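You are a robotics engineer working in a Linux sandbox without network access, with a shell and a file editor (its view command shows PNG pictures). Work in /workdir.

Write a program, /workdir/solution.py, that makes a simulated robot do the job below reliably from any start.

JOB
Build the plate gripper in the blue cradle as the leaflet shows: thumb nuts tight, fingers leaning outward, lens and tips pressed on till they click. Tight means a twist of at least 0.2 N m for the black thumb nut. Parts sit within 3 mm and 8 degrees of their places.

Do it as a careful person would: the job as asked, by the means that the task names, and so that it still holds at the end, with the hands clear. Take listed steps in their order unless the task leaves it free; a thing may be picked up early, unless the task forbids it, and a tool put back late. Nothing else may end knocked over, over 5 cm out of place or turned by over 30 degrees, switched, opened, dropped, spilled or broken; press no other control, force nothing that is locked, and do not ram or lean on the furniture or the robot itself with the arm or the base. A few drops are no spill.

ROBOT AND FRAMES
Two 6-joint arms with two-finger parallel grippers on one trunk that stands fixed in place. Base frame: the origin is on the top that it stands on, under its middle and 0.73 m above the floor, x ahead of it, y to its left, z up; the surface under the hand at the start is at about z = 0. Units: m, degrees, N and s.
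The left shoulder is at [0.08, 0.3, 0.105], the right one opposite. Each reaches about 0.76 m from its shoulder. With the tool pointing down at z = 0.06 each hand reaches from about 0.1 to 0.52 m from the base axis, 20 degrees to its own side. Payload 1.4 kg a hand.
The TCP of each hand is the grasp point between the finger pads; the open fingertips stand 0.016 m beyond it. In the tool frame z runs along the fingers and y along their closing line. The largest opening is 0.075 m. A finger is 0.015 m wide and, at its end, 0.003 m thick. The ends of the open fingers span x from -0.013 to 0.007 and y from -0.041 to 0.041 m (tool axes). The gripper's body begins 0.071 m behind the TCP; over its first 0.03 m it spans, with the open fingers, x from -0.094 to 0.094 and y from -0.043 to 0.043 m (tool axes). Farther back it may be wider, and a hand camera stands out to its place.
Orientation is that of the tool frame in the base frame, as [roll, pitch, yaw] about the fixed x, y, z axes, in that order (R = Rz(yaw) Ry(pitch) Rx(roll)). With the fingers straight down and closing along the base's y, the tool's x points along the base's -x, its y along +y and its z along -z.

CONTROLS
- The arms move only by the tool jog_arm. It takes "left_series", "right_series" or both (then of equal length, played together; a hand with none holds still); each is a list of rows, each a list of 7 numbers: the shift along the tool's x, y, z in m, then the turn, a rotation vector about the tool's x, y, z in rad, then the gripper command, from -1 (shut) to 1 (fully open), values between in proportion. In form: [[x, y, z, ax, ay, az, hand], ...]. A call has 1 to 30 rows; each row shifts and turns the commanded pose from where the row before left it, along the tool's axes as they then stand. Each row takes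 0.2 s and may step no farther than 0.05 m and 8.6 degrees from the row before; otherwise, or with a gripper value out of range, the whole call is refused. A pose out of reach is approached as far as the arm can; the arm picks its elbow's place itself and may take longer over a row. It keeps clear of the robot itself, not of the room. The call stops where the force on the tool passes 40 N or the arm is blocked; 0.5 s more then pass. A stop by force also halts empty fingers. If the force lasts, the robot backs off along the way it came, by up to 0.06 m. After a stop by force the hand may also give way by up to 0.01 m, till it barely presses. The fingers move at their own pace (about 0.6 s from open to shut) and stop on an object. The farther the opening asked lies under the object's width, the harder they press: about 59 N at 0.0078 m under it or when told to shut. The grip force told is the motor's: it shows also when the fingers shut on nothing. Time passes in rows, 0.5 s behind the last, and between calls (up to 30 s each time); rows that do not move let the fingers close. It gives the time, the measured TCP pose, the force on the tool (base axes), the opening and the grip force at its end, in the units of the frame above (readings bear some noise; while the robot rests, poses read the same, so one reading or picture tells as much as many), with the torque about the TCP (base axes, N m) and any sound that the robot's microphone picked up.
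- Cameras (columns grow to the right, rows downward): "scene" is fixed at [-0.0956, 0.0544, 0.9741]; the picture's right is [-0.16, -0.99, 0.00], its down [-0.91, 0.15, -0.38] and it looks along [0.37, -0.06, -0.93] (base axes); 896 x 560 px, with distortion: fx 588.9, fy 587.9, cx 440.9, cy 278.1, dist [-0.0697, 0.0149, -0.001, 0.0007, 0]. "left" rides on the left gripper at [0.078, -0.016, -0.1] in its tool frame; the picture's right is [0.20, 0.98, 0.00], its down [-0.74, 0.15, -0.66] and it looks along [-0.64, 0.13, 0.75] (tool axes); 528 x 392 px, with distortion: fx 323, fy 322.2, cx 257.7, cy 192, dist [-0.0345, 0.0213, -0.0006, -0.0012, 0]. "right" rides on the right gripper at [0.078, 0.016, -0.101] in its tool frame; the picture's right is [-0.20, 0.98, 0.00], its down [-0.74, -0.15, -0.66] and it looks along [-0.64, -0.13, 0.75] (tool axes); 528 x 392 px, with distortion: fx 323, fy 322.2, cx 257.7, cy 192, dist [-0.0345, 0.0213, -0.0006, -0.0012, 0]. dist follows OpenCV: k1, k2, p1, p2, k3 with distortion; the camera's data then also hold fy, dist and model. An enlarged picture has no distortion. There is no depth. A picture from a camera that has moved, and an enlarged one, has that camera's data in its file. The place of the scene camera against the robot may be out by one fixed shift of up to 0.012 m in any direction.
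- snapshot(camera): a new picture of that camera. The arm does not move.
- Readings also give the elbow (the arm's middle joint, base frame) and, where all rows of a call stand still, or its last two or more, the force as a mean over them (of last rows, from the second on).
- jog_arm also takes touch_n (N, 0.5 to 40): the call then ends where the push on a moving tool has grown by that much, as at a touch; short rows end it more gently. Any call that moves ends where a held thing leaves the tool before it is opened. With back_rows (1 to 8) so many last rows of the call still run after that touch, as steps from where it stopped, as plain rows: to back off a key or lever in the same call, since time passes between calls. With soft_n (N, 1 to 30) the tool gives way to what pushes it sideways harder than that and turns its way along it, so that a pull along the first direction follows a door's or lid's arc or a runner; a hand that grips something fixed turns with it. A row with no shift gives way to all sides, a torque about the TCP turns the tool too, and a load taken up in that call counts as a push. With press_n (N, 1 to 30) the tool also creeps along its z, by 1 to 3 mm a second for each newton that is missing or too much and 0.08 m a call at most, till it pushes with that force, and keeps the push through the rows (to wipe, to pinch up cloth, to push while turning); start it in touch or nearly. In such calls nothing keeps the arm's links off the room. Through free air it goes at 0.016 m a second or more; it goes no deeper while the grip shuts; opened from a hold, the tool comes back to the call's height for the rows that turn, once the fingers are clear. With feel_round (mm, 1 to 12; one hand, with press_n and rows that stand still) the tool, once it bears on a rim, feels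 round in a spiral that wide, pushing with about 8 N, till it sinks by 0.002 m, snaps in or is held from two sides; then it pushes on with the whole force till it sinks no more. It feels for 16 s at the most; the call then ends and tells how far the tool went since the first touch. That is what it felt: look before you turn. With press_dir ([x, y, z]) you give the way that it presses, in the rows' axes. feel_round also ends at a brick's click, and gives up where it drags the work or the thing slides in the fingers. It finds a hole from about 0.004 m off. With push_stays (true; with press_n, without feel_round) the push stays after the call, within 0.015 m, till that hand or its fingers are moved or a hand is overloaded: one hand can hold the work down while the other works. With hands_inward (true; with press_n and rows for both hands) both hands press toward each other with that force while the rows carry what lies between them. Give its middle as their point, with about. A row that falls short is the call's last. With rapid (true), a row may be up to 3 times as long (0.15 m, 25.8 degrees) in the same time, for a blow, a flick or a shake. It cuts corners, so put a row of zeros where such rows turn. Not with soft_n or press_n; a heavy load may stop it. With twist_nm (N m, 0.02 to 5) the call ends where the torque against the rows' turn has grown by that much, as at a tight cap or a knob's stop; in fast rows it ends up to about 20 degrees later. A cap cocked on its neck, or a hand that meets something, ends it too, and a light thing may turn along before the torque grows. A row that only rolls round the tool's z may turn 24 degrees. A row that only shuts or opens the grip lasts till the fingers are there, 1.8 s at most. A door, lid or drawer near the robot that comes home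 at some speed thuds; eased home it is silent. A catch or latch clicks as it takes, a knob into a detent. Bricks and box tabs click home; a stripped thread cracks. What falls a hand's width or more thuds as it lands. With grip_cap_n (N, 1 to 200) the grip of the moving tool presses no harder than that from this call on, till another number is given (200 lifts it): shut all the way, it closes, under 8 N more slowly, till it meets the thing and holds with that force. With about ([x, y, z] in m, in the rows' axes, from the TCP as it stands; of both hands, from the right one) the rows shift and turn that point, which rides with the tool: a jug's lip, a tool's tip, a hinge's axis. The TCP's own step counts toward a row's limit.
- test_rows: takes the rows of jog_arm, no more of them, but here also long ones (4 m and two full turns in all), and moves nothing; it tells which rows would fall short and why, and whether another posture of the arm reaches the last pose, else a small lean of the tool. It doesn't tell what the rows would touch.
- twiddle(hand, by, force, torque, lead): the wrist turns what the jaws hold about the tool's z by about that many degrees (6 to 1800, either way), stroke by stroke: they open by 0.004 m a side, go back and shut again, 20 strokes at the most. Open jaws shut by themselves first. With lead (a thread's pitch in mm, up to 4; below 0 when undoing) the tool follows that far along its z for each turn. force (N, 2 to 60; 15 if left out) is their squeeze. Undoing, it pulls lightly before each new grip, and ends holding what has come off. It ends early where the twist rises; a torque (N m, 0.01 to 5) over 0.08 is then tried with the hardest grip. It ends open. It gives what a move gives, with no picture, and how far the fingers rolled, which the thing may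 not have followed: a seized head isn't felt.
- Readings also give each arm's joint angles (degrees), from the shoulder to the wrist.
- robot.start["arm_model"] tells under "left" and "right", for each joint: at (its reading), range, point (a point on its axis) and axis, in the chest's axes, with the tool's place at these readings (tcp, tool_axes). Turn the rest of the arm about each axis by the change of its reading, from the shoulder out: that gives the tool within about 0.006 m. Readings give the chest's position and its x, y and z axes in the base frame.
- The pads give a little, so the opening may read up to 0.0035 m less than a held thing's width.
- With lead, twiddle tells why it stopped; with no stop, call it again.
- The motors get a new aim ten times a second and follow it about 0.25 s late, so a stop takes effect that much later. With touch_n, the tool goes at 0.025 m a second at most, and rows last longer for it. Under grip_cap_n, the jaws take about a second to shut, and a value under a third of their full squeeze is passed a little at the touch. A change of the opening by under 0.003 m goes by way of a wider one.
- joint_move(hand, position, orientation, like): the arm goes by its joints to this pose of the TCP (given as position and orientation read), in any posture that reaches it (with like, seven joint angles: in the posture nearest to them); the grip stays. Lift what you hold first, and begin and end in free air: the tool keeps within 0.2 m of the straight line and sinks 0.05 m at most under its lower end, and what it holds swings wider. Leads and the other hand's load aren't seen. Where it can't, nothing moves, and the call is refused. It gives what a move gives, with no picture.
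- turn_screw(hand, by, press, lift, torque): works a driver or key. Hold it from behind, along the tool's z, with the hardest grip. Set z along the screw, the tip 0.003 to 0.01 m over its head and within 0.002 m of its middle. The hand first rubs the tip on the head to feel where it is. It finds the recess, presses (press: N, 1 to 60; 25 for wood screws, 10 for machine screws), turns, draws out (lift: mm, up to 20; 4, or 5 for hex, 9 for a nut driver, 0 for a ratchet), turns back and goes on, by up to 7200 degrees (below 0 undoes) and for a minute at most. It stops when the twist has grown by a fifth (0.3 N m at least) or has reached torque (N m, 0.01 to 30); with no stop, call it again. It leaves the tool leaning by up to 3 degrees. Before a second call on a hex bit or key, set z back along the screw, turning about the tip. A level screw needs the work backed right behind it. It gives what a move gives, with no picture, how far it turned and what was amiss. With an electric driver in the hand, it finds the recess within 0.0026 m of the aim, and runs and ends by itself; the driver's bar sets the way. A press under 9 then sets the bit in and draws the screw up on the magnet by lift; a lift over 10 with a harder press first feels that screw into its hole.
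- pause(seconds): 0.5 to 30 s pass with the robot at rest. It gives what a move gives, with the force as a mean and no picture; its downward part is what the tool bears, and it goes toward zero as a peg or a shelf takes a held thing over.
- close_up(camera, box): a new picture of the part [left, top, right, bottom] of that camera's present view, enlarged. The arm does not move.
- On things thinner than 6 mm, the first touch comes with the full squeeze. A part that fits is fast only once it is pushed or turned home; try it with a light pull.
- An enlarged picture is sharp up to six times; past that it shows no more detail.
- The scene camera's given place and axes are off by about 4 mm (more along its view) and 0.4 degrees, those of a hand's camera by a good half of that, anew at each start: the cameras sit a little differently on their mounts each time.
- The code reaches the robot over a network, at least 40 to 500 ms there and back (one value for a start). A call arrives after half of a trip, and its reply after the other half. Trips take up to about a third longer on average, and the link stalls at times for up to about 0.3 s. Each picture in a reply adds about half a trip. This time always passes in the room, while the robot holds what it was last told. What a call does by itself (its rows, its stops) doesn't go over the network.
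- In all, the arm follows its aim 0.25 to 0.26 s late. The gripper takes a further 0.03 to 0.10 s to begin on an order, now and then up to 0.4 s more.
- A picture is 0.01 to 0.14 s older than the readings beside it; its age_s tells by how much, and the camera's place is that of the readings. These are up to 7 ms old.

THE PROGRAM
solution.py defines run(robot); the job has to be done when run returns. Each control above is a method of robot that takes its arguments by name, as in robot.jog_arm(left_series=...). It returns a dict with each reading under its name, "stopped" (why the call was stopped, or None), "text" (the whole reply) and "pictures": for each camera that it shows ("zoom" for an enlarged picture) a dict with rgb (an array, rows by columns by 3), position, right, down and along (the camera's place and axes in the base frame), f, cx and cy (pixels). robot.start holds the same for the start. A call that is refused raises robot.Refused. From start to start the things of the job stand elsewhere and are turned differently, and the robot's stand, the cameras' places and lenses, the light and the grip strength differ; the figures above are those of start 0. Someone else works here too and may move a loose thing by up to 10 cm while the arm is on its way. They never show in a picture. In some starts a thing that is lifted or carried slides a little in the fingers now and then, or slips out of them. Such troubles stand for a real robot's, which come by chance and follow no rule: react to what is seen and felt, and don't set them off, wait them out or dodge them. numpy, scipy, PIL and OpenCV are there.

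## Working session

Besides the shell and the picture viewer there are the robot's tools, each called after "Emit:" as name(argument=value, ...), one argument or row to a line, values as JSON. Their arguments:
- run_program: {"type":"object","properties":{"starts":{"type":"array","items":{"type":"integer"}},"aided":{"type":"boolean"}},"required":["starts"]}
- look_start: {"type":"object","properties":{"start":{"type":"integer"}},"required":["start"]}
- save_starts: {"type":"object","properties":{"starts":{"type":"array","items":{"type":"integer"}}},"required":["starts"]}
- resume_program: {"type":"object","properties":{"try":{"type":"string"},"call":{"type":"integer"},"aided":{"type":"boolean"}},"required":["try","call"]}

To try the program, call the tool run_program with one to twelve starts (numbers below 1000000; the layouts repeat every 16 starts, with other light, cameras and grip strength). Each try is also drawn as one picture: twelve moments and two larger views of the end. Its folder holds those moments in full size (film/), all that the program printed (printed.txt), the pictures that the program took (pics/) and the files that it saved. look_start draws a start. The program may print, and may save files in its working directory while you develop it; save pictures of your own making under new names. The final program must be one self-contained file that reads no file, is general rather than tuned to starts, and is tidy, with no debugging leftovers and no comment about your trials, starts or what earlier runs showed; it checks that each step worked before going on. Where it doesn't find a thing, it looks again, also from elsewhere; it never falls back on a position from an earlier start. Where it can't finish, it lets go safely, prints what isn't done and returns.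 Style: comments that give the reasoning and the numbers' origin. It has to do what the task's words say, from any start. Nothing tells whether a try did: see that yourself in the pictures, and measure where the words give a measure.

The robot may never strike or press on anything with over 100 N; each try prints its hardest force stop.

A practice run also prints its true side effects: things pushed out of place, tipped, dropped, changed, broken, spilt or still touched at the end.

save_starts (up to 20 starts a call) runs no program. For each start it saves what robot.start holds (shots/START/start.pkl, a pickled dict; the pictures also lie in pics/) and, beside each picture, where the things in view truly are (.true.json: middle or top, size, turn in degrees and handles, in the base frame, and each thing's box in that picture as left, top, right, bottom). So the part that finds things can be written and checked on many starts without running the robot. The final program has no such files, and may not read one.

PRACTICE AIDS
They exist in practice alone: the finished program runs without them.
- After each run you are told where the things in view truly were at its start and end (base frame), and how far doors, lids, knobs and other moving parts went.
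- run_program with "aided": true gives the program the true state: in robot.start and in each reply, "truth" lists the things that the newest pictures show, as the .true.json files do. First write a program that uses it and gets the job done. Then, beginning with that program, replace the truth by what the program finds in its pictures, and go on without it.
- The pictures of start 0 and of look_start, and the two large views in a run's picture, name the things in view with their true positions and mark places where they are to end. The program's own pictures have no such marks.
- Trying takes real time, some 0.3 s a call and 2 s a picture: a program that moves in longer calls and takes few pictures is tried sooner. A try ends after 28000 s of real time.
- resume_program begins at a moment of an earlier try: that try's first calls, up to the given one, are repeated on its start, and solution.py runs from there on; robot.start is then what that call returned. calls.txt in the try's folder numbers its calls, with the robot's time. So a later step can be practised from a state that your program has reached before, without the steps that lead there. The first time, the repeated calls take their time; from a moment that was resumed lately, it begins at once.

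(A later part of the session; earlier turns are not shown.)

```bash
cd /workdir; cat src/i_survey.py src/f_table.py; cat dev/stub.sh dev/hook.py; cat solution.py
```

```text
from h_room import *  # build: skip


# ----------------------------------------------------------------------------
# Getting to know the table: the cradle, the arms' errors, the leaflet, the parts
# ----------------------------------------------------------------------------

SWEEP = (-105, -70, -35, 0, PARKED)  # the hand hides 36 degrees of a picture that is 78 wide
FOUND = .42  # true fits score 0.5 to 0.8, fits on other things under 0.4
ON_TABLE = loose(15, 1.5, .7, 15)
TALLEST = max(kind.height for kind in KINDS.values())


def blobs(mask, least):
    """The connected patches of a mask, largest first."""
    n, label, stats, _ = cv2.connectedComponentsWithStats(mask.astype(np.uint8))
    return [label == i for i in 1 + np.argsort(-stats[1:, 4]) if stats[i, 4] >= least]


def middle_of(patch):
    return np.argwhere(patch).mean(0)[::-1]


def turned(kind, spot):
    """Upright poses at a spot, in steps of yaw that move the part's ends by some 7 mm."""
    step = 5 if kind.shape.radius > .06 else 15
    poses = flat(0, 0, np.arange(0, kind.period or 1, step) * DEG)
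    return shifted(poses, spot * [1, 1, 0] - (poses[:, :3, :3] @ kind.shape.centre) * [1, 1, 0])


def coloured(view, kind, T, hiders=()):
    """The share of the part's pixels that have its colour."""
    masks = colours(view)
    inside = view.mask([(kind.shape, T)], -1) & masks["free"] & ~view.mask(hiders)
    return masks[kind.colour][inside].mean() if inside.any() else 0.0


class Surveyor(Room):
    def __init__(self, robot):
        super().__init__([Arm(robot, hand) for hand in BASES])
        self.sightings, self.views = [], []

    def travel(self, arm, goal, held=None, skip=()):
        if not arm.synced:
            arm.sync()
        if np.abs(goal - arm.q).max() > 1.5 * DEG:
            width = arm.width if held else max(arm.width, arm.aim)
            arm.follow(between(arm, arm.q, goal) if self.leaflet is None else self.route(arm, goal, width, held, skip))

    def park(self, arm):
        self.travel(arm, stance(arm, PARKED))

    def find_mount(self, arm):
        """Where the camera really sits on the hand, from its picture of the open fingers."""
        view = arm.look(move(arm.tool, hand_points(FULL_OPENING)[:60, :3]))
        view.place(arm.told_mount, [])
        shape = jaws(round(arm.width, 4))
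        shift, _ = slide(view, shape, np.eye(4), 45)
        start = pose(p=view.camera[:3, :2] @ shift * .125 / view.f)  # the fingers are 0.125 m from the lens
        T, score, _ = fit([view], shape, start, loose(2.5, 2.5, .25, .25), (8, 5, 3, 2, 1.3, .9), anchor=np.eye(4))
        if score > .33:  # half of the fingers' edges are black on black
            arm.mount = inv(T) @ arm.told_mount
        return score > .33

    def sight_cradle(self, view):
        """Look for the blue cradle in a wide view, and measure it in a close-up."""
        for patch in blobs(colours(view)["blue"], 900)[:2]:
            spot = view.ground(middle_of(patch), .015)
            poses = flat(spot[0], spot[1], np.arange(0, 180, 5) * DEG)
            T, score, _ = search(view, CRADLE, poses, .07, loose(30, 20, 4, 10))
            if score > FOUND and Edges(view, CRADLE, T).seen > .5 and abs(T[2, 3]) < .05:
                return self.measure_cradle(view.arm, T, loose(5, 5, 1, 1))
        return False

    def measure_cradle(self, arm, guess, prior):
        view = arm.look(move(guess, CRADLE.corners))
        T, score, H = search(view, CRADLE, [guess], .025, prior)
        if score < FOUND:
            return False
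        if self.cradle is None:
            self.cradle = flat(T[0, 3], T[1, 3], yaw_of(T))
        if abs(wrap(yaw_of(T) - yaw_of(self.cradle))) > np.pi / 2:
            T = T @ flat(0, 0, np.pi)
        self.learn(view, T, H)
        return True

    def learn(self, view, cradle, information):
        self.sightings.append(Sighting(view, cradle, information))
        before, self.cradle = self.cradle, calibrate(self.arms, self.sightings, self.cradle)
        for part in self.parts:
            if part.seat:
                part.T = self.cradle @ inv(before) @ part.T

    def map_table(self):
        table, pale = (ground_map([view.renew() for view in self.views], colour) for colour in ("table", "pale"))
        self.leaflet, match = find_leaflet(self.views, table, pale)
        if match < .5:
            raise Trouble("the leaflet, which the arms must keep clear of, is not to be seen")
        bare = cv2.morphologyEx((table > pale / 2).astype(np.uint8), cv2.MORPH_OPEN, np.ones((4, 4)))
        cells = GRID[blobs(cv2.dilate(bare, np.ones((3, 3))), 1)[0]]
        cells = cells[move(inv(self.leaflet), cells)[:, 0] < STAND_DEPTH + .02]  # the leaflet stands by the wall
        self.outline = ConvexHull(cv2.approxPolyDP(
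            cv2.convexHull(cells[:, :2].astype(np.float32)), CELL, True)[:, 0]).equations

    def calibrate_arm(self, arm, count=7):
        """See the cradle from postures that differ as much as possible."""
        Q = self.viewpoints(arm, move(self.cradle, CRADLE.centre), (.2, .26, .33, .42), 0)
        chosen = [arm.q]
        for _ in range(count if len(Q) else 0):
            apart = np.linalg.norm((Q[:, None] - chosen) * [2, 1.5, 1, 1, 1.5, .5], axis=2).min(1)
            chosen.append(Q[apart.argmax()])
        for q in sorted(chosen[1:], key=lambda q: q[5]):
            try:
                self.travel(arm, q)
            except Trouble:
                continue
            self.measure_cradle(arm, self.cradle, loose(10, 10, 2, 2))
        self.park(arm)

    def survey(self):
        for arm in self.arms:
            self.travel(arm, stance(arm, -20))
            mounted = self.find_mount(arm)
            for azimuth in SWEEP:
                arm.aim = 0.0 if mounted else FULL_OPENING
                self.travel(arm, stance(arm, azimuth))
                if not mounted:
                    mounted = self.find_mount(arm)
                    arm.grip(0.0)
                self.views.append(arm.look())
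                self.sight_cradle(self.views[-1])
        if self.cradle is None:
            raise Trouble("the blue cradle is not to be seen")
        self.map_table()
        self.floor = TALLEST
        for arm in self.arms:
            self.calibrate_arm(arm)
        self.map_table()
        self.find_parts(self.views)

    def on_table(self, points):
        """Which points lie over the part of the table where things can stand."""
        u = move(inv(self.leaflet), points)
        ok = (points[..., :2] @ self.outline[:, :2].T + self.outline[:, 2]).max(-1) < -.01
        ok &= (u[..., 0] < -.004) | (np.abs(u[..., 1]) > BOARD_WIDTH / 2 + .004)
        for base in BASES.values():
            ok &= (np.abs(points - base)[..., :2] > BASE_PLATE).any(-1)
        return ok & (np.linalg.norm(points[..., :2] - POLE[0, :2], axis=-1) > .06)

    def strangers(self, view, colour):
        """Patches of a colour on the table that no known thing accounts for: (size in m, pixel, whole)."""
        masks = colours(view)
        ground = view.ground(np.dstack(np.meshgrid(*map(np.arange, view.rgb.shape[1::-1]))))
        if "room" not in view.cache:
            view.cache["room"] = self.on_table(ground) & (np.linalg.norm(ground - view.eye, axis=2) < .85)
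            for ball in np.r_[POLE, [[*base[:2], z, .05] for base in BASES.values() for z in (.02, .08, .14)]]:
                ray, way = unit(ground - view.eye), ball[:3] - view.eye
                view.cache["room"] &= (np.linalg.norm(np.cross(way, ray), axis=2) > ball[3]) | (ray @ way < 0)
        mask = masks[colour] & view.cache["room"] & ~view.mask(self.solids(), 5 if colour == "plain" else 3)
        if colour == "plain":
            mask = cv2.morphologyEx(mask.astype(np.uint8), cv2.MORPH_CLOSE, np.ones((3, 3)))
        mask = cv2.morphologyEx(mask.astype(np.uint8), cv2.MORPH_OPEN, np.ones((5, 5) if colour == "plain" else (3, 3)))
        border = cv2.dilate(np.pad(~masks["free"][2:-2, 2:-2], 2, constant_values=True).astype(np.uint8), np.ones((5, 5)))
        found = []
        for patch in blobs(mask, 25)[:12]:
            u = middle_of(patch)
            scale = np.linalg.norm(view.ground(u) - view.eye) / view.f
            found.append((np.sqrt(patch.sum()) * scale, u, not border[patch].any()))
        return found

    def identify(self, view, kinds, pixel, reach):
        """The kind that fits best at a pixel: (score, part)."""
        best = (0.0, None)
        for kind in kinds:
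            poses = turned(kind, view.ground(pixel, kind.shape.centre[2]))
            T, score, _ = search(view, kind.shape, poses, reach * kind.shape.radius + .004, ON_TABLE)
            if coloured(view, kind, T) > .4 and Edges(view, kind.shape, T).seen > .45 and self.is_free(kind, T):
                best = max(best, (score, Part(kind, T, score)), key=lambda b: b[0])
        view.forget()
        return best

    def is_free(self, kind, T, skip=(), room=-.003):
        """Whether a part could stand there without sticking in another."""
        points = move(T, kind.shape.P[::4])
        return self.on_table(move(T, kind.shape.centre)) and all(
            block_distance(points, block, U).min() > room for blocks, U in self.blocks(skip) for block in blocks
            if np.linalg.norm(U[:2, 3] - T[:2, 3]) < .25)

    def missing(self, name):
        return NEEDED[name] - sum(p.kind.name == name for p in self.parts)

    def find_parts(self, views):
        """Add the parts that the views show and that are not known yet; the easiest to tell come first."""
        groups = (["slider"], ["disc"], ["lens"], ["tip"], ["housing", "cover"], ["motor"], ["nut"], ["finger"])
        for names in groups:
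            tried = set()
            while any(self.missing(name) > 0 for name in names):
                kinds = [KINDS[name] for name in names if self.missing(name) > 0]
                low, high = KINDS[names[0]].patch
                candidates = [(not whole, np.linalg.norm(view.ground(u) - view.eye), i, tuple(u.round()))
                              for i, view in enumerate(views) for size, u, whole in self.strangers(view, kinds[0].colour)
                              if low < size / MM < high]
                results = []
                for cut, _, i, u in sorted(c for c in candidates if c[2:] not in tried):
                    results.append(self.identify(views[i], kinds, np.array(u), .9 if cut else .6))
                    if results[-1][0] < FOUND:
                        tried.add((i, u))
                    elif results[-1][0] > FOUND + .13 and not cut:
                        break
                score, part = max(results + [(0, None)], key=lambda r: r[0])
                if score < FOUND:
                    break
                self.parts.append(part)
from e_arm import *  # build: skip


# ----------------------------------------------------------------------------
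# Colours and the table. Colours are ratios of red to green and of green to
# blue, taken against the brown table, which cancels each camera's cast.
# ----------------------------------------------------------------------------

TABLE_TINT = np.array([.18, .22])
HUES = {"red": (-30, 22), "orange": (38, 67), "gold": (67, 100), "green": (125, 180), "blue": (-160, -110)}


def colours(view):
    """Masks of the view's pixels by colour; 'plain' is all that has no hue and is not bare table."""
    if "colours" not in view.cache:
        L = np.log(cv2.GaussianBlur(view.rgb, (0, 0), .9).astype(np.float32) + 10)
        tint, light = L[..., :2] - L[..., 1:], L.mean(2)
        free = ~view.mask(view.hiders, 4)
        pixels = np.dstack(np.meshgrid(*map(np.arange, view.rgb.shape[1::-1])))
        near = np.linalg.norm(view.ground(pixels) - view.eye, axis=2) < .42
        brown = free & (np.linalg.norm(tint - TABLE_TINT, axis=2) < .17) & (tint.sum(2) > .15)
        sample = brown & near if (brown & near).sum() > 9000 else brown if brown.sum() > 9000 else free | True
        reddest = sample & (tint.sum(2) >= np.median(tint.sum(2)[sample]))  # the walls are paler
        a, b = np.moveaxis(tint - (np.median(tint[reddest], 0) if brown.sum() > 9000 else TABLE_TINT), 2, 0)
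        light -= np.median(light[reddest])
        vivid, hue = np.hypot(a, b) > np.where(a + b < 0, .5, .3), np.arctan2(b, a) / DEG
        masks = {name: free & vivid & (hue > low) & (hue <= high) for name, (low, high) in HUES.items()}
        gx, gy = view.gradient(.7)
        edgy = (gx * gx + gy * gy).sum(2) > .06 ** 2
        masks["black"] = free & ~vivid & (light < -.65)
        masks["table"] = free & ~vivid & ~edgy & (a + b > -.15) & (light > -.65) & (light < .4)
        masks["pale"] = free & ~vivid & (a + b < -.15) & (light > -.1)
        masks["plain"] = free & ~masks["table"] & ~(cv2.dilate(vivid.astype(np.uint8), np.ones((7, 7))) > 0)
        masks["free"] = free
        view.cache["colours"] = masks
        view.forget()
    return view.cache["colours"]


CELL = .005
GRID = np.dstack(np.meshgrid(np.arange(-.3, 1, CELL), np.arange(-.9, .8, CELL), [0.0], indexing="ij"))
BOARD_WIDTH, STAND_DEPTH, BOARD_LEAN = .42, .193, pose(spin(1, 30 * DEG))  # the leaflet is an A3 sheet on a stand
BOARD = Shape([box(.5, 1, 420, 4, 300)], 5)  # its white face


def ground_map(views, colour):
    """How many of the views show that colour where each cell of the table's plane lies."""
    count = np.zeros(GRID.shape[:2], np.float32)
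    for view in views:
        mask = colours(view)[colour].astype(np.uint8)
        if colour == "table":  # only the large piece in the foreground, not a like patch of wall behind an edge
            n, label, stats, _ = cv2.connectedComponentsWithStats(cv2.erode(mask, np.ones((3, 3))), connectivity=4)
            mask = (label > 0) & (stats[:, 4] > 150)[label]
        seen = cv2.remap(mask.astype(np.uint8), view.px(GRID).astype(np.float32), None, cv2.INTER_NEAREST)
        count += seen * (np.linalg.norm(GRID - view.eye, axis=2) < .85)
    return count


def find_leaflet(views, table, pale):
    """Pose of the middle of the leaflet's lower edge (x leads into it), and how well it matched.

    Its stand leaves a gap of its own size in the bare table: pale at the front, with table before and beside it.
    """
    bare, paper = (table > pale / 2).astype(np.float32), (pale > table).astype(np.float32)
    x, y = np.meshgrid(*[np.arange(-54, 55) * CELL] * 2, indexing="ij")

    def mean(cells, area):
        return cv2.filter2D(cells, -1, (area / area.sum()).astype(np.float32), borderType=cv2.BORDER_CONSTANT)

    best = (-1, None)
    for yaw in np.arange(-80, 81, 2) * DEG:
        u, v = x * np.cos(yaw) + y * np.sin(yaw), np.abs(y * np.cos(yaw) - x * np.sin(yaw)) - BOARD_WIDTH / 2
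        front, beside = (v < 0) & (u < 0) & (u > -.02), (v > 0) & (v < .03) & (u > 0) & (u < .06)
        score = (mean(bare, front) + mean(bare, beside) + mean(paper - bare, (v < 0) & (u > 0) & (u < .02))) / 3
        score -= mean(bare, (v < 0) & (u > 0) & (u < .12))
        i = np.unravel_index(score.argmax(), score.shape)
        best = max(best, (score[i], flat(*GRID[i][:2], yaw)), key=lambda b: b[0])
    T = fit(views, BOARD, best[1] @ BOARD_LEAN, loose(8, .5, .3, 2), (8, 5, 3, 2, 1.5))[0] @ inv(BOARD_LEAN)
    return level(T), best[0]
#!/bin/bash
# stub.sh RESUME_PKL|None "stop kinds"
R=$1; [ "$R" != None ] && R="'$(ls /workdir/runs/$1)'"
cat > /workdir/solution.py <<F
import sys; sys.path[:0]=['/workdir/src','/workdir/dev']
from l_build import *
import hook,time,traceback
RESUME=$R
hook.STOP='$2'.split()
def run(robot):
    r=hook.Proxy(robot); t0=time.time(); c0=time.process_time()
    try:
        if RESUME: job=hook.load(RESUME)
        else:
            job=Builder(r); job.survey(); hook.save(job,'survey')
        job.build()
    except (Exception,SystemExit): log(traceback.format_exc()); print(traceback.format_exc()[-150:])
    import resource; print("MB",resource.getrusage(0).ru_maxrss>>10,"calls",r.n,'sim',r.t,'real',round(time.time()-t0),'cpu',round(time.process_time()-c0))
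F
cd /workdir; python -c "import solution"; grep RESUME= solution.py
"""development only: logs calls, saves and loads states"""
import pickle,time,os,json,sys,copy,io
import numpy as np, cv2
STOP=(); PROXY=None; SHOW=True; SAVE=True; DUMP=True
np.set_printoptions(precision=2,suppress=True,linewidth=200)
KEYS={'pictures','left_mean force','right_mean force',"left joints allow a turn about the tool's z of","right joints allow a turn about the tool's z of"}
class Proxy:
    def __init__(s,robot):
        global PROXY; PROXY=s
        s._r=robot; s.start=robot.start; s.Refused=robot.Refused; s.n=0; s.t=0; s.k0=False
    def __getattr__(s,k):
        if k.startswith('_'): raise AttributeError(k)
        f=getattr(s._r,k)
        def g(**a):
            r=f(**a); s.n+=1; s.t=r.get('time_s',s.t)
            if k!='close_up':
                with open('replies.txt','a') as o: o.write(json.dumps([s.n,k,{x:y for x,y in r.items() if x not in('pictures','text','truth')}],default=str)+'\n')
            new=[x for x in r if x not in KEYS and k!='close_up']; KEYS.update(new)
            if s.k0 and new: log('NEWKEYS',{x:str(r[x])[:150] for x in new})
            s.k0|=k!='close_up'
            if r.get('heard'): log('HEARD',r['heard'])
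            if r.get('stopped'): log('STOPPED',r['stopped'][:110])
            return r
        return g
def six(x): return np.r_[x[:3]*1e3,np.degrees(x[3:])]
def log(*a):
    t=' '.join('%.2f'%x if isinstance(x,(float,np.floating)) else str(x) for x in a)
    if PROXY is None: print(t); return
    with open('log.txt','a') as o: o.write('%d %.0f %s\n'%(PROXY.n,PROXY.t,t))
def show(view,things,tag):
    if not SHOW: return
    from c_vision import Edges
    im=cv2.resize((255*(view.rgb/255.)**.7).astype(np.uint8),None,fx=1.5,fy=1.5,interpolation=cv2.INTER_CUBIC)
    for i,th in enumerate(things):
        for p in (Edges(view,*th,[t for t in things if t is not th]).u+.5)*1.5-.5: cv2.circle(im,(int(round(p[0]*8)),int(round(p[1]*8))),6,[(0,255,0),(255,0,255),(0,255,255)][min(i,2)],-1,cv2.LINE_AA,3)
    if PROXY and DUMP:
        from g_kinds import KINDS
        from d_parts import CRADLE
        names={id(k.shape):k.name for k in KINDS.values()}; names[id(CRADLE)]='cradle'
        os.makedirs('vw',exist_ok=True)
        pickle.dump(dict(png=cv2.imencode('.png',view.rgb)[1],f=view.f,c=view.c,camera=view.camera,tool=view.tool,width=view.arm.width,things=[(names.get(id(s)),T) for s,T in things]),open('vw/%03d_%s.pkl'%(PROXY.n,tag),'wb'))
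    d='ov' if PROXY else '/workdir/pics/ov'; os.makedirs(d,exist_ok=True); cv2.imwrite('%s/%03d_%s.jpg'%(d,PROXY.n if PROXY else len(os.listdir(d)),tag),im[...,::-1])
class P(pickle.Pickler):
    def persistent_id(s,o):
        n=type(o).__name__
        if n=='Kind': return 'K'+o.name
        if n=='Proxy': return 'P'
    def reducer_override(s,o):
        if type(o).__name__=='HandView': return (remake,(),{k:v for k,v in o.__dict__.items() if k not in('cache','F')},None,None,setview)
        return NotImplemented
def remake():
    from e_arm import HandView
    return HandView.__new__(HandView)
def setview(v,d):
    from c_vision import OPPONENT
    v.__dict__.update(d); v.cache={}
class U(pickle.Unpickler):
    def persistent_load(s,k):
        from g_kinds import KINDS
        return PROXY if k=='P' else KINDS[k[1:]]
def save(job,name):
    if not SAVE or PROXY is None: return
    with open('s%03d_%s.pkl'%(PROXY.n,name),'wb') as f: P(f).dump(job)
def load(path):
    job=U(open(path,'rb')).load()
    for a in job.arms:
        if not hasattr(a,'lags'): a.lags=np.radians(np.outer([1,-1],[.45,.8,.9,.65,.7,.55])); a.last_way=np.zeros(6); a.last_lag=np.zeros(6)
        a.__dict__.setdefault('clicked',False)
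        if not hasattr(a,'weight'): a.weight=0.; a.burden=np.zeros(3)
        if 'read' not in a.__dict__:
            from a_kin import inverse,read_pose; a.read=inverse(a.told_base,read_pose(a.reply,a.hand))
    for k,v in dict(load=None,leads=[],visited=[],failures=[],trying=None).items(): job.__dict__.setdefault(k,v)
    for p in job.parts: p.__dict__.setdefault('slack',False)
    if PROXY: PROXY.n=int(os.path.basename(path)[1:4])
    return job
def moved(arm,path):
    if PROXY is None: return
    with open('moves.pkl','ab') as f: pickle.dump(dict(n=PROXY.n,t=PROXY.t,h=arm.hand,path=np.array(path),read=arm.read,q=arm.q,force=arm.force,torque=arm.reply[arm.hand+'_ft_torque'],stopped=arm.reply['stopped'],width=arm.width),f)
def moves(path):
    out=[]
    with open(path,'rb') as f:
        while True:
            try: out.append(pickle.load(f))
            except EOFError: return out
import sys; sys.path[:0]=['/workdir/src','/workdir/dev']
from l_build import *
import hook,time,traceback
RESUME=None
hook.STOP='none'.split()
def run(robot):
    r=hook.Proxy(robot); t0=time.time(); c0=time.process_time()
    try:
        if RESUME: job=hook.load(RESUME)
        else:
            job=Builder(r); job.survey(); hook.save(job,'survey')
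        job.build()
    except (Exception,SystemExit): log(traceback.format_exc()); print(traceback.format_exc()[-150:])
    import resource; print("MB",resource.getrusage(0).ru_maxrss>>10,"calls",r.n,'sim',r.t,'real',round(time.time()-t0),'cpu',round(time.process_time()-c0))
```

```bash
cd /workdir; cat src/e_arm.py src/a_kin.py
```

```text
from d_parts import *  # build: skip


class Trouble(Exception):
    """A step did not work; the text says what was seen or felt."""


class NoWay(Trouble):
    """A move was not begun, for want of reach or room."""


# ----------------------------------------------------------------------------
# One arm. Its readings are off by a fixed angle in each joint, by some play and
# by some sag, all of which calibrate() finds. Its joints stay behind their
# command by their friction, so each command is set ahead by a lag that is
# learnt on the way.
# ----------------------------------------------------------------------------

STIFFNESS = np.array([80, 80, 80, 10, 10, 10.])  # N m / rad: torque read against lag, pressing on the table
SCATTER = np.array([.22, .15, .2, .12, .12, .12]) * DEG  # of where a joint stops: its friction varies along its way
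FULL_OPENING = .075
ROW_SHIFT, ROW_TURN = .04, 7.5 * DEG  # safely under the limits of a row
PICTURE = np.array([528, 392])
SHIFT_ONLY = np.diag([1., 1, 1, 0, 0, 0])


class Arm:
    # Rows: joint offsets, play, sag for each metre of lever, twist of the camera's mount, shift of the base.
    PRIOR = np.outer([0, 1, 0, 0, 0], np.array([.17, .05, .05, .08, .15, .1]) * DEG)
    SPREAD = np.array([np.array([1.5, 1, 1, 4, 1.5, 1.5]) * DEG, np.full(6, .06 * DEG),
                       np.array([.01, 1, 1, 2, 2, .01]) * DEG, [.5 * MM] * 3 + [.25 * DEG] * 3, np.full(6, .03)])

    def __init__(self, robot, hand):
        self.robot, self.hand, self.told_base, self.reply = robot, hand, BASES[hand], robot.start
        self.side = 1 if hand == "left" else -1
        self.lens = robot.start["pictures"][hand]
        self.told_mount = inv(read_pose(robot.start, hand)) @ camera_pose(self.lens)
        self.mount, self.errors = self.told_mount, self.PRIOR.copy()
        self.command = self.home = self.read = inverse(self.told_base, read_pose(robot.start, hand))
        self.aim, self.synced, self.clicked = FULL_OPENING, False, False
        # How far each joint stays behind its command, going up and going down: on average, and where it last stopped.
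        self.lags = np.outer(BOTH, [.45, .8, .9, .65, .7, .55]) * DEG
        self.last_way, self.last_lag = np.zeros(6), np.zeros(6)
        self.weight, self.burden = 0.0, np.zeros(3)  # of what it holds, and where that lies in the tool frame

    # -- where it is ---------------------------------------------------------

    @property
    def base(self):
        return self.told_base + self.errors[4, :3]

    @property
    def width(self):
        return self.reply[self.hand + "_grip_width"]

    @property
    def force(self):
        return np.array(self.reply.get(self.hand + "_mean force", self.reply[self.hand + "_wrist_force"]))

    def levers(self, q):
        """How far the hand sinks for each radian of each joint."""
        T, points, axes = chain(self.base, q)
        middle = points[..., 5:, :] + .06 * T[..., None, :3, 2]
        return -np.cross(axes, middle - points)[..., 2]

    def terms(self, read, command):
        """What the first three rows of the errors are multiplied with."""
        return np.array([np.ones(6), -np.tanh((command - read) / (.3 * DEG)), self.levers(read)])

    def true(self, read, command):
        return read + (self.errors[:3] * self.terms(read, command)).sum(0)

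    def as_read(self, q):
        return q - self.errors[0] - self.errors[2] * self.levers(q)

    @property
    def q(self):
        return self.true(self.read, self.command)

    @property
    def tool(self):
        return forward(self.base, self.q)

    @property
    def camera_in_tool(self):
        return nudge(self.mount, np.zeros(3), self.errors[3])

    def solve(self, T, margin=3 * DEG):
        """Joint angles for tool poses; NaN where a joint would come within the margin of its end."""
        q = inverse(self.base, T)
        read = q - self.errors[0]
        ok = ((read > LIMITS[:, 0] + margin) & (read < LIMITS[:, 1] - margin)).all(-1)
        ok &= q[..., 1] > -35 * DEG  # farther back, the elbow leaves the room that the cameras have seen
        return np.where(ok[..., None], q, np.nan)

    # -- moving --------------------------------------------------------------

    def take(self, reply, swung=True):
        """Note a reply. Unless it was swung, the first joint's motor only wanders in its play, and the arm stays."""
        before, self.reply, self.read = self.read, reply, inverse(self.told_base, read_pose(reply, self.hand))
        if not swung and abs(self.read[0] - before[0]) < .3 * DEG:
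            self.read[0] = before[0]
        self.clicked |= any(word in str(reply.get("heard")) for word in ("snap", "click"))

    def sync(self):
        """Rows only add to the commanded pose; a move by the joints sets it to a known one."""
        T = forward(self.told_base, self.read)
        angles = Rotation.from_matrix(T[:3, :3]).as_euler("xyz", degrees=True)
        self.command, self.synced = self.read, True
        try:
            self.take(self.robot.joint_move(hand=self.hand, position=T[:3, 3].tolist(), orientation=angles.tolist()))
        except self.robot.Refused:
            self.synced = False

    def send(self, commands, **options):
        """Play joint commands as rows. Returns why the call was cut short, if it was."""
        path = [self.command]
        for q in np.reshape(commands, (-1, 6)).clip(LIMITS[:, 0] + .4 * DEG, LIMITS[:, 1] - .4 * DEG):
            d = gap(forward(self.base, path[-1]), forward(self.base, q))
            size = max(np.linalg.norm(d[:3]) / ROW_SHIFT, np.linalg.norm(d[3:]) / ROW_TURN,
                       np.abs(q - path[-1]).max() / (1.2 * ROW_TURN))
            path += list(np.linspace(path[-1], q, int(size) + 2)[1:])
        T = forward(self.base, path)
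        grip = float(np.clip(2 * self.aim / FULL_OPENING - 1, -1, 1))
        rows = [np.r_[d[:3, 3], rotvec(d[:3, :3])].round(8).tolist() + [grip] for d in inv(T[:-1]) @ T[1:]]
        for i in range(0, len(rows), 30):
            reply = self.robot.jog_arm(**{self.hand + "_series": rows[i:i + 30]}, **options)
            self.take(reply, np.ptp(path, axis=0)[0] > .05 * DEG or abs(self.width - reply[self.hand + "_grip_width"]) > MM)
            self.command = path[min(i + 30, len(rows))]
            hook.moved(self, path[i:i + 31])  # build: skip
            if self.reply["stopped"] or any("out of reach" in key for key in self.reply):
                self.command, self.synced = self.read, False
                return self.reply["stopped"] or "the arm fell short"
        return None

    def pushing(self, q, force, point):
        """How far the commands must lead the joints for a force (base axes) at a point of the tool."""
        return force @ jacobian(self.base, q, move(forward(self.base, q), point))[:3] / STIFFNESS

    def holding(self, q):
        """The command that would hold a posture if there were no friction."""
        return self.as_read(q) + self.pushing(q, self.weight * EZ, self.burden)

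    def lag(self, way):
        """The lag for joints that go up (1) or down (-1); for those at rest (0), the middle of their friction."""
        return self.lags.mean(0) + way * (self.lags[0] - self.lags[1]) / 2

    def play(self, commands, way, rest, **options):
        """Send commands. With a rest, wait for the slow wrist, then ease off so that no joint creeps on."""
        before = self.q
        stopped = self.send(commands + (commands[-1:] * 2 + [rest] if rest is not None else commands[-1:]), **options)
        if stopped:
            raise Trouble(stopped)
        if rest is None:
            self.last_way = np.zeros(6)
            return
        lag, moved = commands[-1] - self.holding(self.q), np.abs(self.q - before) > .12 * DEG
        most = way * self.lag(way) + 1.3 * DEG  # beyond that, something other than friction holds the joint
        self.last_lag = np.where(way != 0, way * np.minimum(way * lag + ~moved * .1 * DEG, most), self.last_lag)
        self.last_way = np.where(way != 0, way, self.last_way)
        self.lags += .2 * (lag - self.lags) * (np.array(BOTH)[:, None] == way) * (moved & (way * lag < most))

    def follow(self, path, forces=None, point=np.zeros(3), ease=True, **options):
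        """Go through true joint angles, one a row, pushing with the forces (base axes) at a point of the tool."""
        last, way, commands = self.q, np.zeros(6), []
        for i, q in enumerate(path):
            moved = np.abs(q - last) > .1 * DEG
            way, last = np.where(moved, np.sign(q - last), way), np.where(moved, q, last)
            commands.append(self.holding(q) + self.lag(way) + (0 if forces is None else self.pushing(q, forces[i], point)))
        self.play(commands, way, self.holding(path[-1]) + self.lag(0) if ease else None, **options)

    def shove(self, step):
        """Turn some joints by small angles; the others keep their command and stay put."""
        way, goal = np.sign(step), self.holding(self.q + step)
        lag = np.where(way == self.last_way, self.last_lag, self.lag(way))
        self.play([np.where(way, goal + lag, self.command)], way, np.where(way, goal + self.lag(0), self.command))

    def line(self, T, step=8 * MM):
        """Postures on the straight way to a pose, one a row."""
        start = self.tool
        d = gap(start, T)
        rows = int(max(np.linalg.norm(d[:3]) / step, np.linalg.norm(d[3:]) / (4 * DEG))) + 1
        Q = self.solve(np.array([blend(start, T, (i + 1) / rows) for i in range(rows)]), .5 * DEG)
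        if np.isnan(Q).any():
            raise NoWay("the %s hand cannot reach that far" % self.hand)
        return list(Q)

    def miss(self, T, point, tolerance):
        """The way to the pose T at a point of the tool, and the joints' effect, both in units of the tolerance.

        The tolerance is level and in height (mm), and of tilt and yaw (degrees). All but the height count as
        they will be when the shoulder has put the height right.
        """
        tool, scale = self.tool, np.array(tolerance)[[0, 0, 1, 2, 2, 3]] * np.repeat([MM, DEG], 3)
        way = np.r_[move(T, point) - move(tool, point), gap(tool, T)[3:]]
        J, rest = jacobian(self.base, self.q, move(tool, point)), np.eye(6)
        rest[:, 2] -= J[:, 1] / J[2, 1] - np.eye(6)[2]
        return rest @ way / scale, rest @ J / scale[:, None]

    def within(self, T, point, tolerance):
        way = self.miss(T, point, tolerance)[0]
        return max(np.hypot(*way[:2]), abs(way[2]), np.hypot(*way[3:5]), abs(way[5])) < 1

    def settle(self, T, point, tolerance, tries=12):
        """Bring the tool to the pose T. Every joint that moves adds its scatter, so few are moved."""
        if np.linalg.norm(gap(self.tool, T)[:3]) > 7 * MM:
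            self.follow(self.line(T, 5 * MM))
        for _ in range(tries):
            if self.within(T, point, tolerance):
                return True
            way, J = self.miss(T, point, tolerance)
            if max(abs(way[2]), np.hypot(*way[3:5]), abs(way[5])) > 1:  # these first; the wrist trims the rest later
                way[:2], J[:2] = way[:2] / 3, J[:2] / 3
            options = []
            for chosen in itertools.product((0, 1), repeat=6):
                A = J * chosen
                step = np.linalg.solve(A.T @ A + np.eye(6) / (2 * DEG) ** 2, A.T @ way)
                options.append((np.sum((way - A @ step) ** 2) + np.sum((A * SCATTER) ** 2), step))
            step = min(options, key=lambda option: option[0])[1]
            log("    trim", way, step / DEG)  # build: skip
            if not step.any():
                break
            self.shove(step)
        return self.within(T, point, tolerance)

    def grip(self, aim, **options):
        self.aim = aim
        return self.send([self.command], **options)

    def release(self, aim):
        """Open, and stop pushing and carrying, so that the hand stays where it is."""
        self.aim, self.weight = aim, 0.0
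        self.send([self.holding(self.q) + self.lag(0)] * 2)

    # -- looking -------------------------------------------------------------

    def look(self, points=None, least=88):
        """The hand camera's view, enlarged round the points if there are any."""
        box = np.r_[0, 0, PICTURE]
        if points is not None:
            X = move(inv(self.tool @ self.camera_in_tool), points)
            u = X[:, :2] / np.maximum(X[:, 2:], .01) * self.lens["f"] + [self.lens["cx"], self.lens["cy"]]
            u = u.clip(0, PICTURE)
            size = PICTURE * np.clip(((np.ptp(u, axis=0) + 24) / PICTURE).max(), least / PICTURE[0], 1)
            corner = ((u.min(0) + u.max(0) - size) / 2).clip(0, PICTURE - size)
            box = np.r_[corner, corner + size]
        picture = self.robot.close_up(camera=self.hand, box=[int(round(b)) for b in box])["pictures"]["zoom"]
        return HandView(self, picture)


class HandView(View):
    """A hand camera's view, with the readings that it was taken at."""

    def __init__(self, arm, picture):
        super().__init__(picture, np.eye(4))
        self.arm, self.command, self.jaws = arm, arm.command, jaws(round(arm.width, 4), rails=True)
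        self.read = np.r_[arm.read[0], inverse(arm.told_base, camera_pose(picture) @ inv(arm.told_mount))[1:]]
        self.renew()

    def renew(self):
        self.tool = forward(self.arm.base, self.arm.true(self.read, self.command))
        self.place(self.tool @ self.arm.camera_in_tool, [(self.jaws, self.tool)])
        return self


class Sighting:
    """The cradle's pose as a hand camera saw it."""

    def __init__(self, view, T, information):
        self.arm, self.read, self.terms = view.arm, view.read, view.arm.terms(view.read, view.command)
        self.seen = view.to_camera @ T
        J = jacobian(self.arm.base, view.read, T[:3, 3])
        noise = np.linalg.inv(information + loose(50, 50, 20, 20)) + np.linalg.inv(loose(.15, .2, .1, .05))
        self.weight = np.linalg.inv(noise + J @ J.T * (.05 * DEG) ** 2)


def calibrate(arms, sightings, cradle):
    """Fit the arms' errors and the cradle's pose: it is fixed, and flat on the table."""
    n = Arm.PRIOR.size
    prior = np.r_[np.ones(3), np.tile(Arm.SPREAD.ravel(), len(arms)) ** -2]
    for turn in range(5):
        H = np.diag(prior)
        g = prior * np.concatenate([np.zeros(3)] + [(arm.errors - Arm.PRIOR).ravel() for arm in arms])
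        for i, arm in enumerate(arms):  # at the start the fingertips lie within some 3 mm of their reading
            q, J = arm.true(arm.home, arm.home), np.zeros((3, len(prior)))
            p = forward(arm.base, q)[:3, 3]
            columns = [jacobian(arm.base, q, p) * t for t in arm.terms(arm.home, arm.home)]
            J[:, 3 + n * i:3 + n * (i + 1)] = np.hstack(columns + [0 * SHIFT_ONLY, SHIFT_ONLY])[:3]
            H += J.T @ J / .003 ** 2
            g += J.T @ (p - forward(arm.told_base, arm.home)[:3, 3]) / .003 ** 2
        for s in sightings:
            q = s.read + (s.arm.errors[:3] * s.terms).sum(0)
            tool = forward(s.arm.base, q)
            T = tool @ s.arm.camera_in_tool @ s.seen
            Jq, R = jacobian(s.arm.base, q, T[:3, 3]), tool[:3, :3]
            Jm = np.block([[R, np.cross(R.T, T[:3, 3] - tool[:3, 3]).T], [0 * R, R]])
            J, first = np.zeros((6, len(prior))), 3 + n * arms.index(s.arm)
            J[[0, 1, 5], [0, 1, 2]] = -1
            J[:, first:first + n] = np.hstack([Jq * t for t in s.terms] + [Jm, SHIFT_ONLY])
            r = gap(cradle, T)
            W = s.weight / (1 + (turn > 1) * r @ s.weight @ r / 20)  # a bad fit counts for little
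            H += J.T @ W @ J
            g += J.T @ W @ r
        x = -np.linalg.solve(H, g)
        cradle = flat(*(cradle[:2, 3] + x[:2]), yaw_of(cradle) + x[2])
        for arm, dx in zip(arms, x[3:].reshape(len(arms), *Arm.PRIOR.shape)):
            arm.errors = arm.errors + dx
    return cradle
import contextlib
import functools
import itertools
import os

os.environ.setdefault("OPENBLAS_NUM_THREADS", "1")  # all matrices here are small

import cv2
import numpy as np
from scipy.spatial import ConvexHull
from scipy.spatial.transform import Rotation

MM = 1e-3
DEG = np.pi / 180
EX, EY, EZ = np.eye(3)
import hook  # build: skip
from hook import log, show, six  # build: skip


# ----------------------------------------------------------------------------
# Rigid motions (4 x 4 matrices; most helpers take whole stacks of them)
# ----------------------------------------------------------------------------

def unit(v):
    return v / np.maximum(np.linalg.norm(v, axis=-1, keepdims=True), 1e-12)


def rot(vector):
    return cv2.Rodrigues(np.asarray(vector, float))[0]


def rotvec(R):
    return Rotation.from_matrix(R).as_rotvec()


def spin(axis, angle):
    """Rotation matrices about coordinate axis 0, 1 or 2."""
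    R = np.zeros(np.shape(angle) + (3, 3))
    i, j = (axis + 1) % 3, (axis + 2) % 3
    R[..., axis, axis] = 1
    R[..., i, i] = R[..., j, j] = np.cos(angle)
    R[..., j, i] = np.sin(angle)
    R[..., i, j] = -R[..., j, i]
    return R


def pose(R=np.eye(3), p=(0, 0, 0)):
    T = np.zeros(np.broadcast_shapes(np.shape(R)[:-2], np.shape(p)[:-1]) + (4, 4))
    T[..., :3, :3], T[..., :3, 3], T[..., 3, 3] = R, p, 1
    return T


def flat(x, y, yaw, z=0.0):
    return pose(spin(2, yaw), np.stack(np.broadcast_arrays(x, y, z), -1))


def inv(T):
    R = np.swapaxes(T[..., :3, :3], -1, -2)
    return pose(R, -(R @ T[..., :3, 3:])[..., 0])


def move(T, X):
    return X @ np.swapaxes(T[..., :3, :3], -1, -2) + (T[..., None, :3, 3] if T.ndim > 2 else T[:3, 3])


def shifted(T, d):
    return pose(p=d) @ T


def nudge(T, origin, x):
    """T shifted by x[:3] and turned by x[3:] about origin."""
    R = rot(x[3:])
    return pose(R, origin - R @ origin + x[:3]) @ T


def gap(A, B):
    """Shift and turn that lead from pose A to pose B, in the axes they are given in."""
    return np.r_[B[:3, 3] - A[:3, 3], rotvec(B[:3, :3] @ A[:3, :3].T)]


def blend(A, B, t):
    return nudge(A, A[:3, 3], gap(A, B) * t)


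def yaw_of(T):
    return np.arctan2(T[..., 1, 0], T[..., 0, 0])


def level(T, z=0.0):
    return flat(T[0, 3], T[1, 3], yaw_of(T), z)


def wrap(angle):
    return (angle + np.pi) % (2 * np.pi) - np.pi


# ----------------------------------------------------------------------------
# Kinematics. The lengths are those of robot.start["arm_model"]. The joints are
# yaw, three pitches, wrist swing and roll; the TCP lies 44 mm off the roll axis.
# ----------------------------------------------------------------------------

SHOULDER = np.array([0.02, 0.0, 0.105])
UPPER_ARM = np.array([0.0, 0.0, 0.26403])
FOREARM = np.array([-0.060, 0.0, 0.245])
WRIST = np.array([0.0, 0.0, 0.074])
TOOL = np.array([0.044, 0.0, 0.1663])
BASES = {"left": np.array([0.06, 0.3, 0.0]), "right": np.array([0.06, -0.3, 0.0])}
LIMITS = np.array([[-148, 148], [-88, 118], [2, 175], [-88, 88], [-88, 88], [-118, 118]]) * DEG


def chain(base, q):
    """Tool pose, and a point on and the direction of each joint's axis."""
    q = np.moveaxis(np.asarray(q, float), -1, 0)
    R1 = spin(2, q[0])
    R2, R3, R4 = (R1 @ spin(1, a) for a in np.cumsum(q[1:4], 0))
    R6 = R4 @ spin(0, q[4]) @ spin(2, q[5])
    p2 = base + R1 @ SHOULDER
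    p3 = p2 + R2 @ UPPER_ARM
    p4 = p3 + R3 @ FOREARM
    p5 = p4 + R4 @ WRIST
    points = np.stack([base + 0 * p2, p2, p3, p4, p5, p5], -2)
    axes = np.stack([R1[..., 2], R1[..., 1], R1[..., 1], R1[..., 1], R4[..., 0], R6[..., 2]], -2)
    return pose(R6, p5 + R6 @ TOOL), points, axes


def forward(base, q):
    return chain(base, q)[0]


def jacobian(base, q, point):
    _, points, axes = chain(base, q)
    return np.vstack([np.cross(axes, point - points).T, axes.T])


def inverse(base, T):
    """Joint angles for tool poses, elbow up; NaN beyond the stretched arm."""
    R = T[..., :3, :3]
    w = T[..., :3, 3] - R @ TOOL - base
    q1 = np.arctan2(w[..., 1], w[..., 0])
    R = spin(2, -q1) @ R
    pitch = np.arctan2(R[..., 0, 2], R[..., 2, 2]) % (2 * np.pi)
    q5 = -np.arcsin(np.clip(R[..., 1, 2], -1, 1))
    q6 = np.arctan2(R[..., 1, 0], R[..., 1, 1])
    r = np.hypot(w[..., 0], w[..., 1]) - SHOULDER[0] - WRIST[2] * np.sin(pitch)
    z = w[..., 2] - SHOULDER[2] - WRIST[2] * np.cos(pitch)
    a, b = UPPER_ARM[2], np.linalg.norm(FOREARM)
    c = (r * r + z * z - a * a - b * b) / (2 * a * b)
    bend = np.arccos(np.where(np.abs(c) <= 1, c, np.nan))
    q2 = np.arctan2(r, z) - np.arctan2(b * np.sin(bend), a + b * np.cos(bend))
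    q3 = bend - np.arctan2(FOREARM[0], FOREARM[2])
    return np.stack([q1, q2, q3, pitch - q2 - q3, q5, q6], -1)


def read_pose(reply, hand):
    R = Rotation.from_euler("xyz", reply[hand + "_orientation"], degrees=True)
    return pose(R.as_matrix(), reply[hand + "_position"])


def camera_pose(picture):
    u, _, v = np.linalg.svd(np.array([picture[k] for k in ("right", "down", "along")]).T)
    return pose(u @ v, picture["position"])
```

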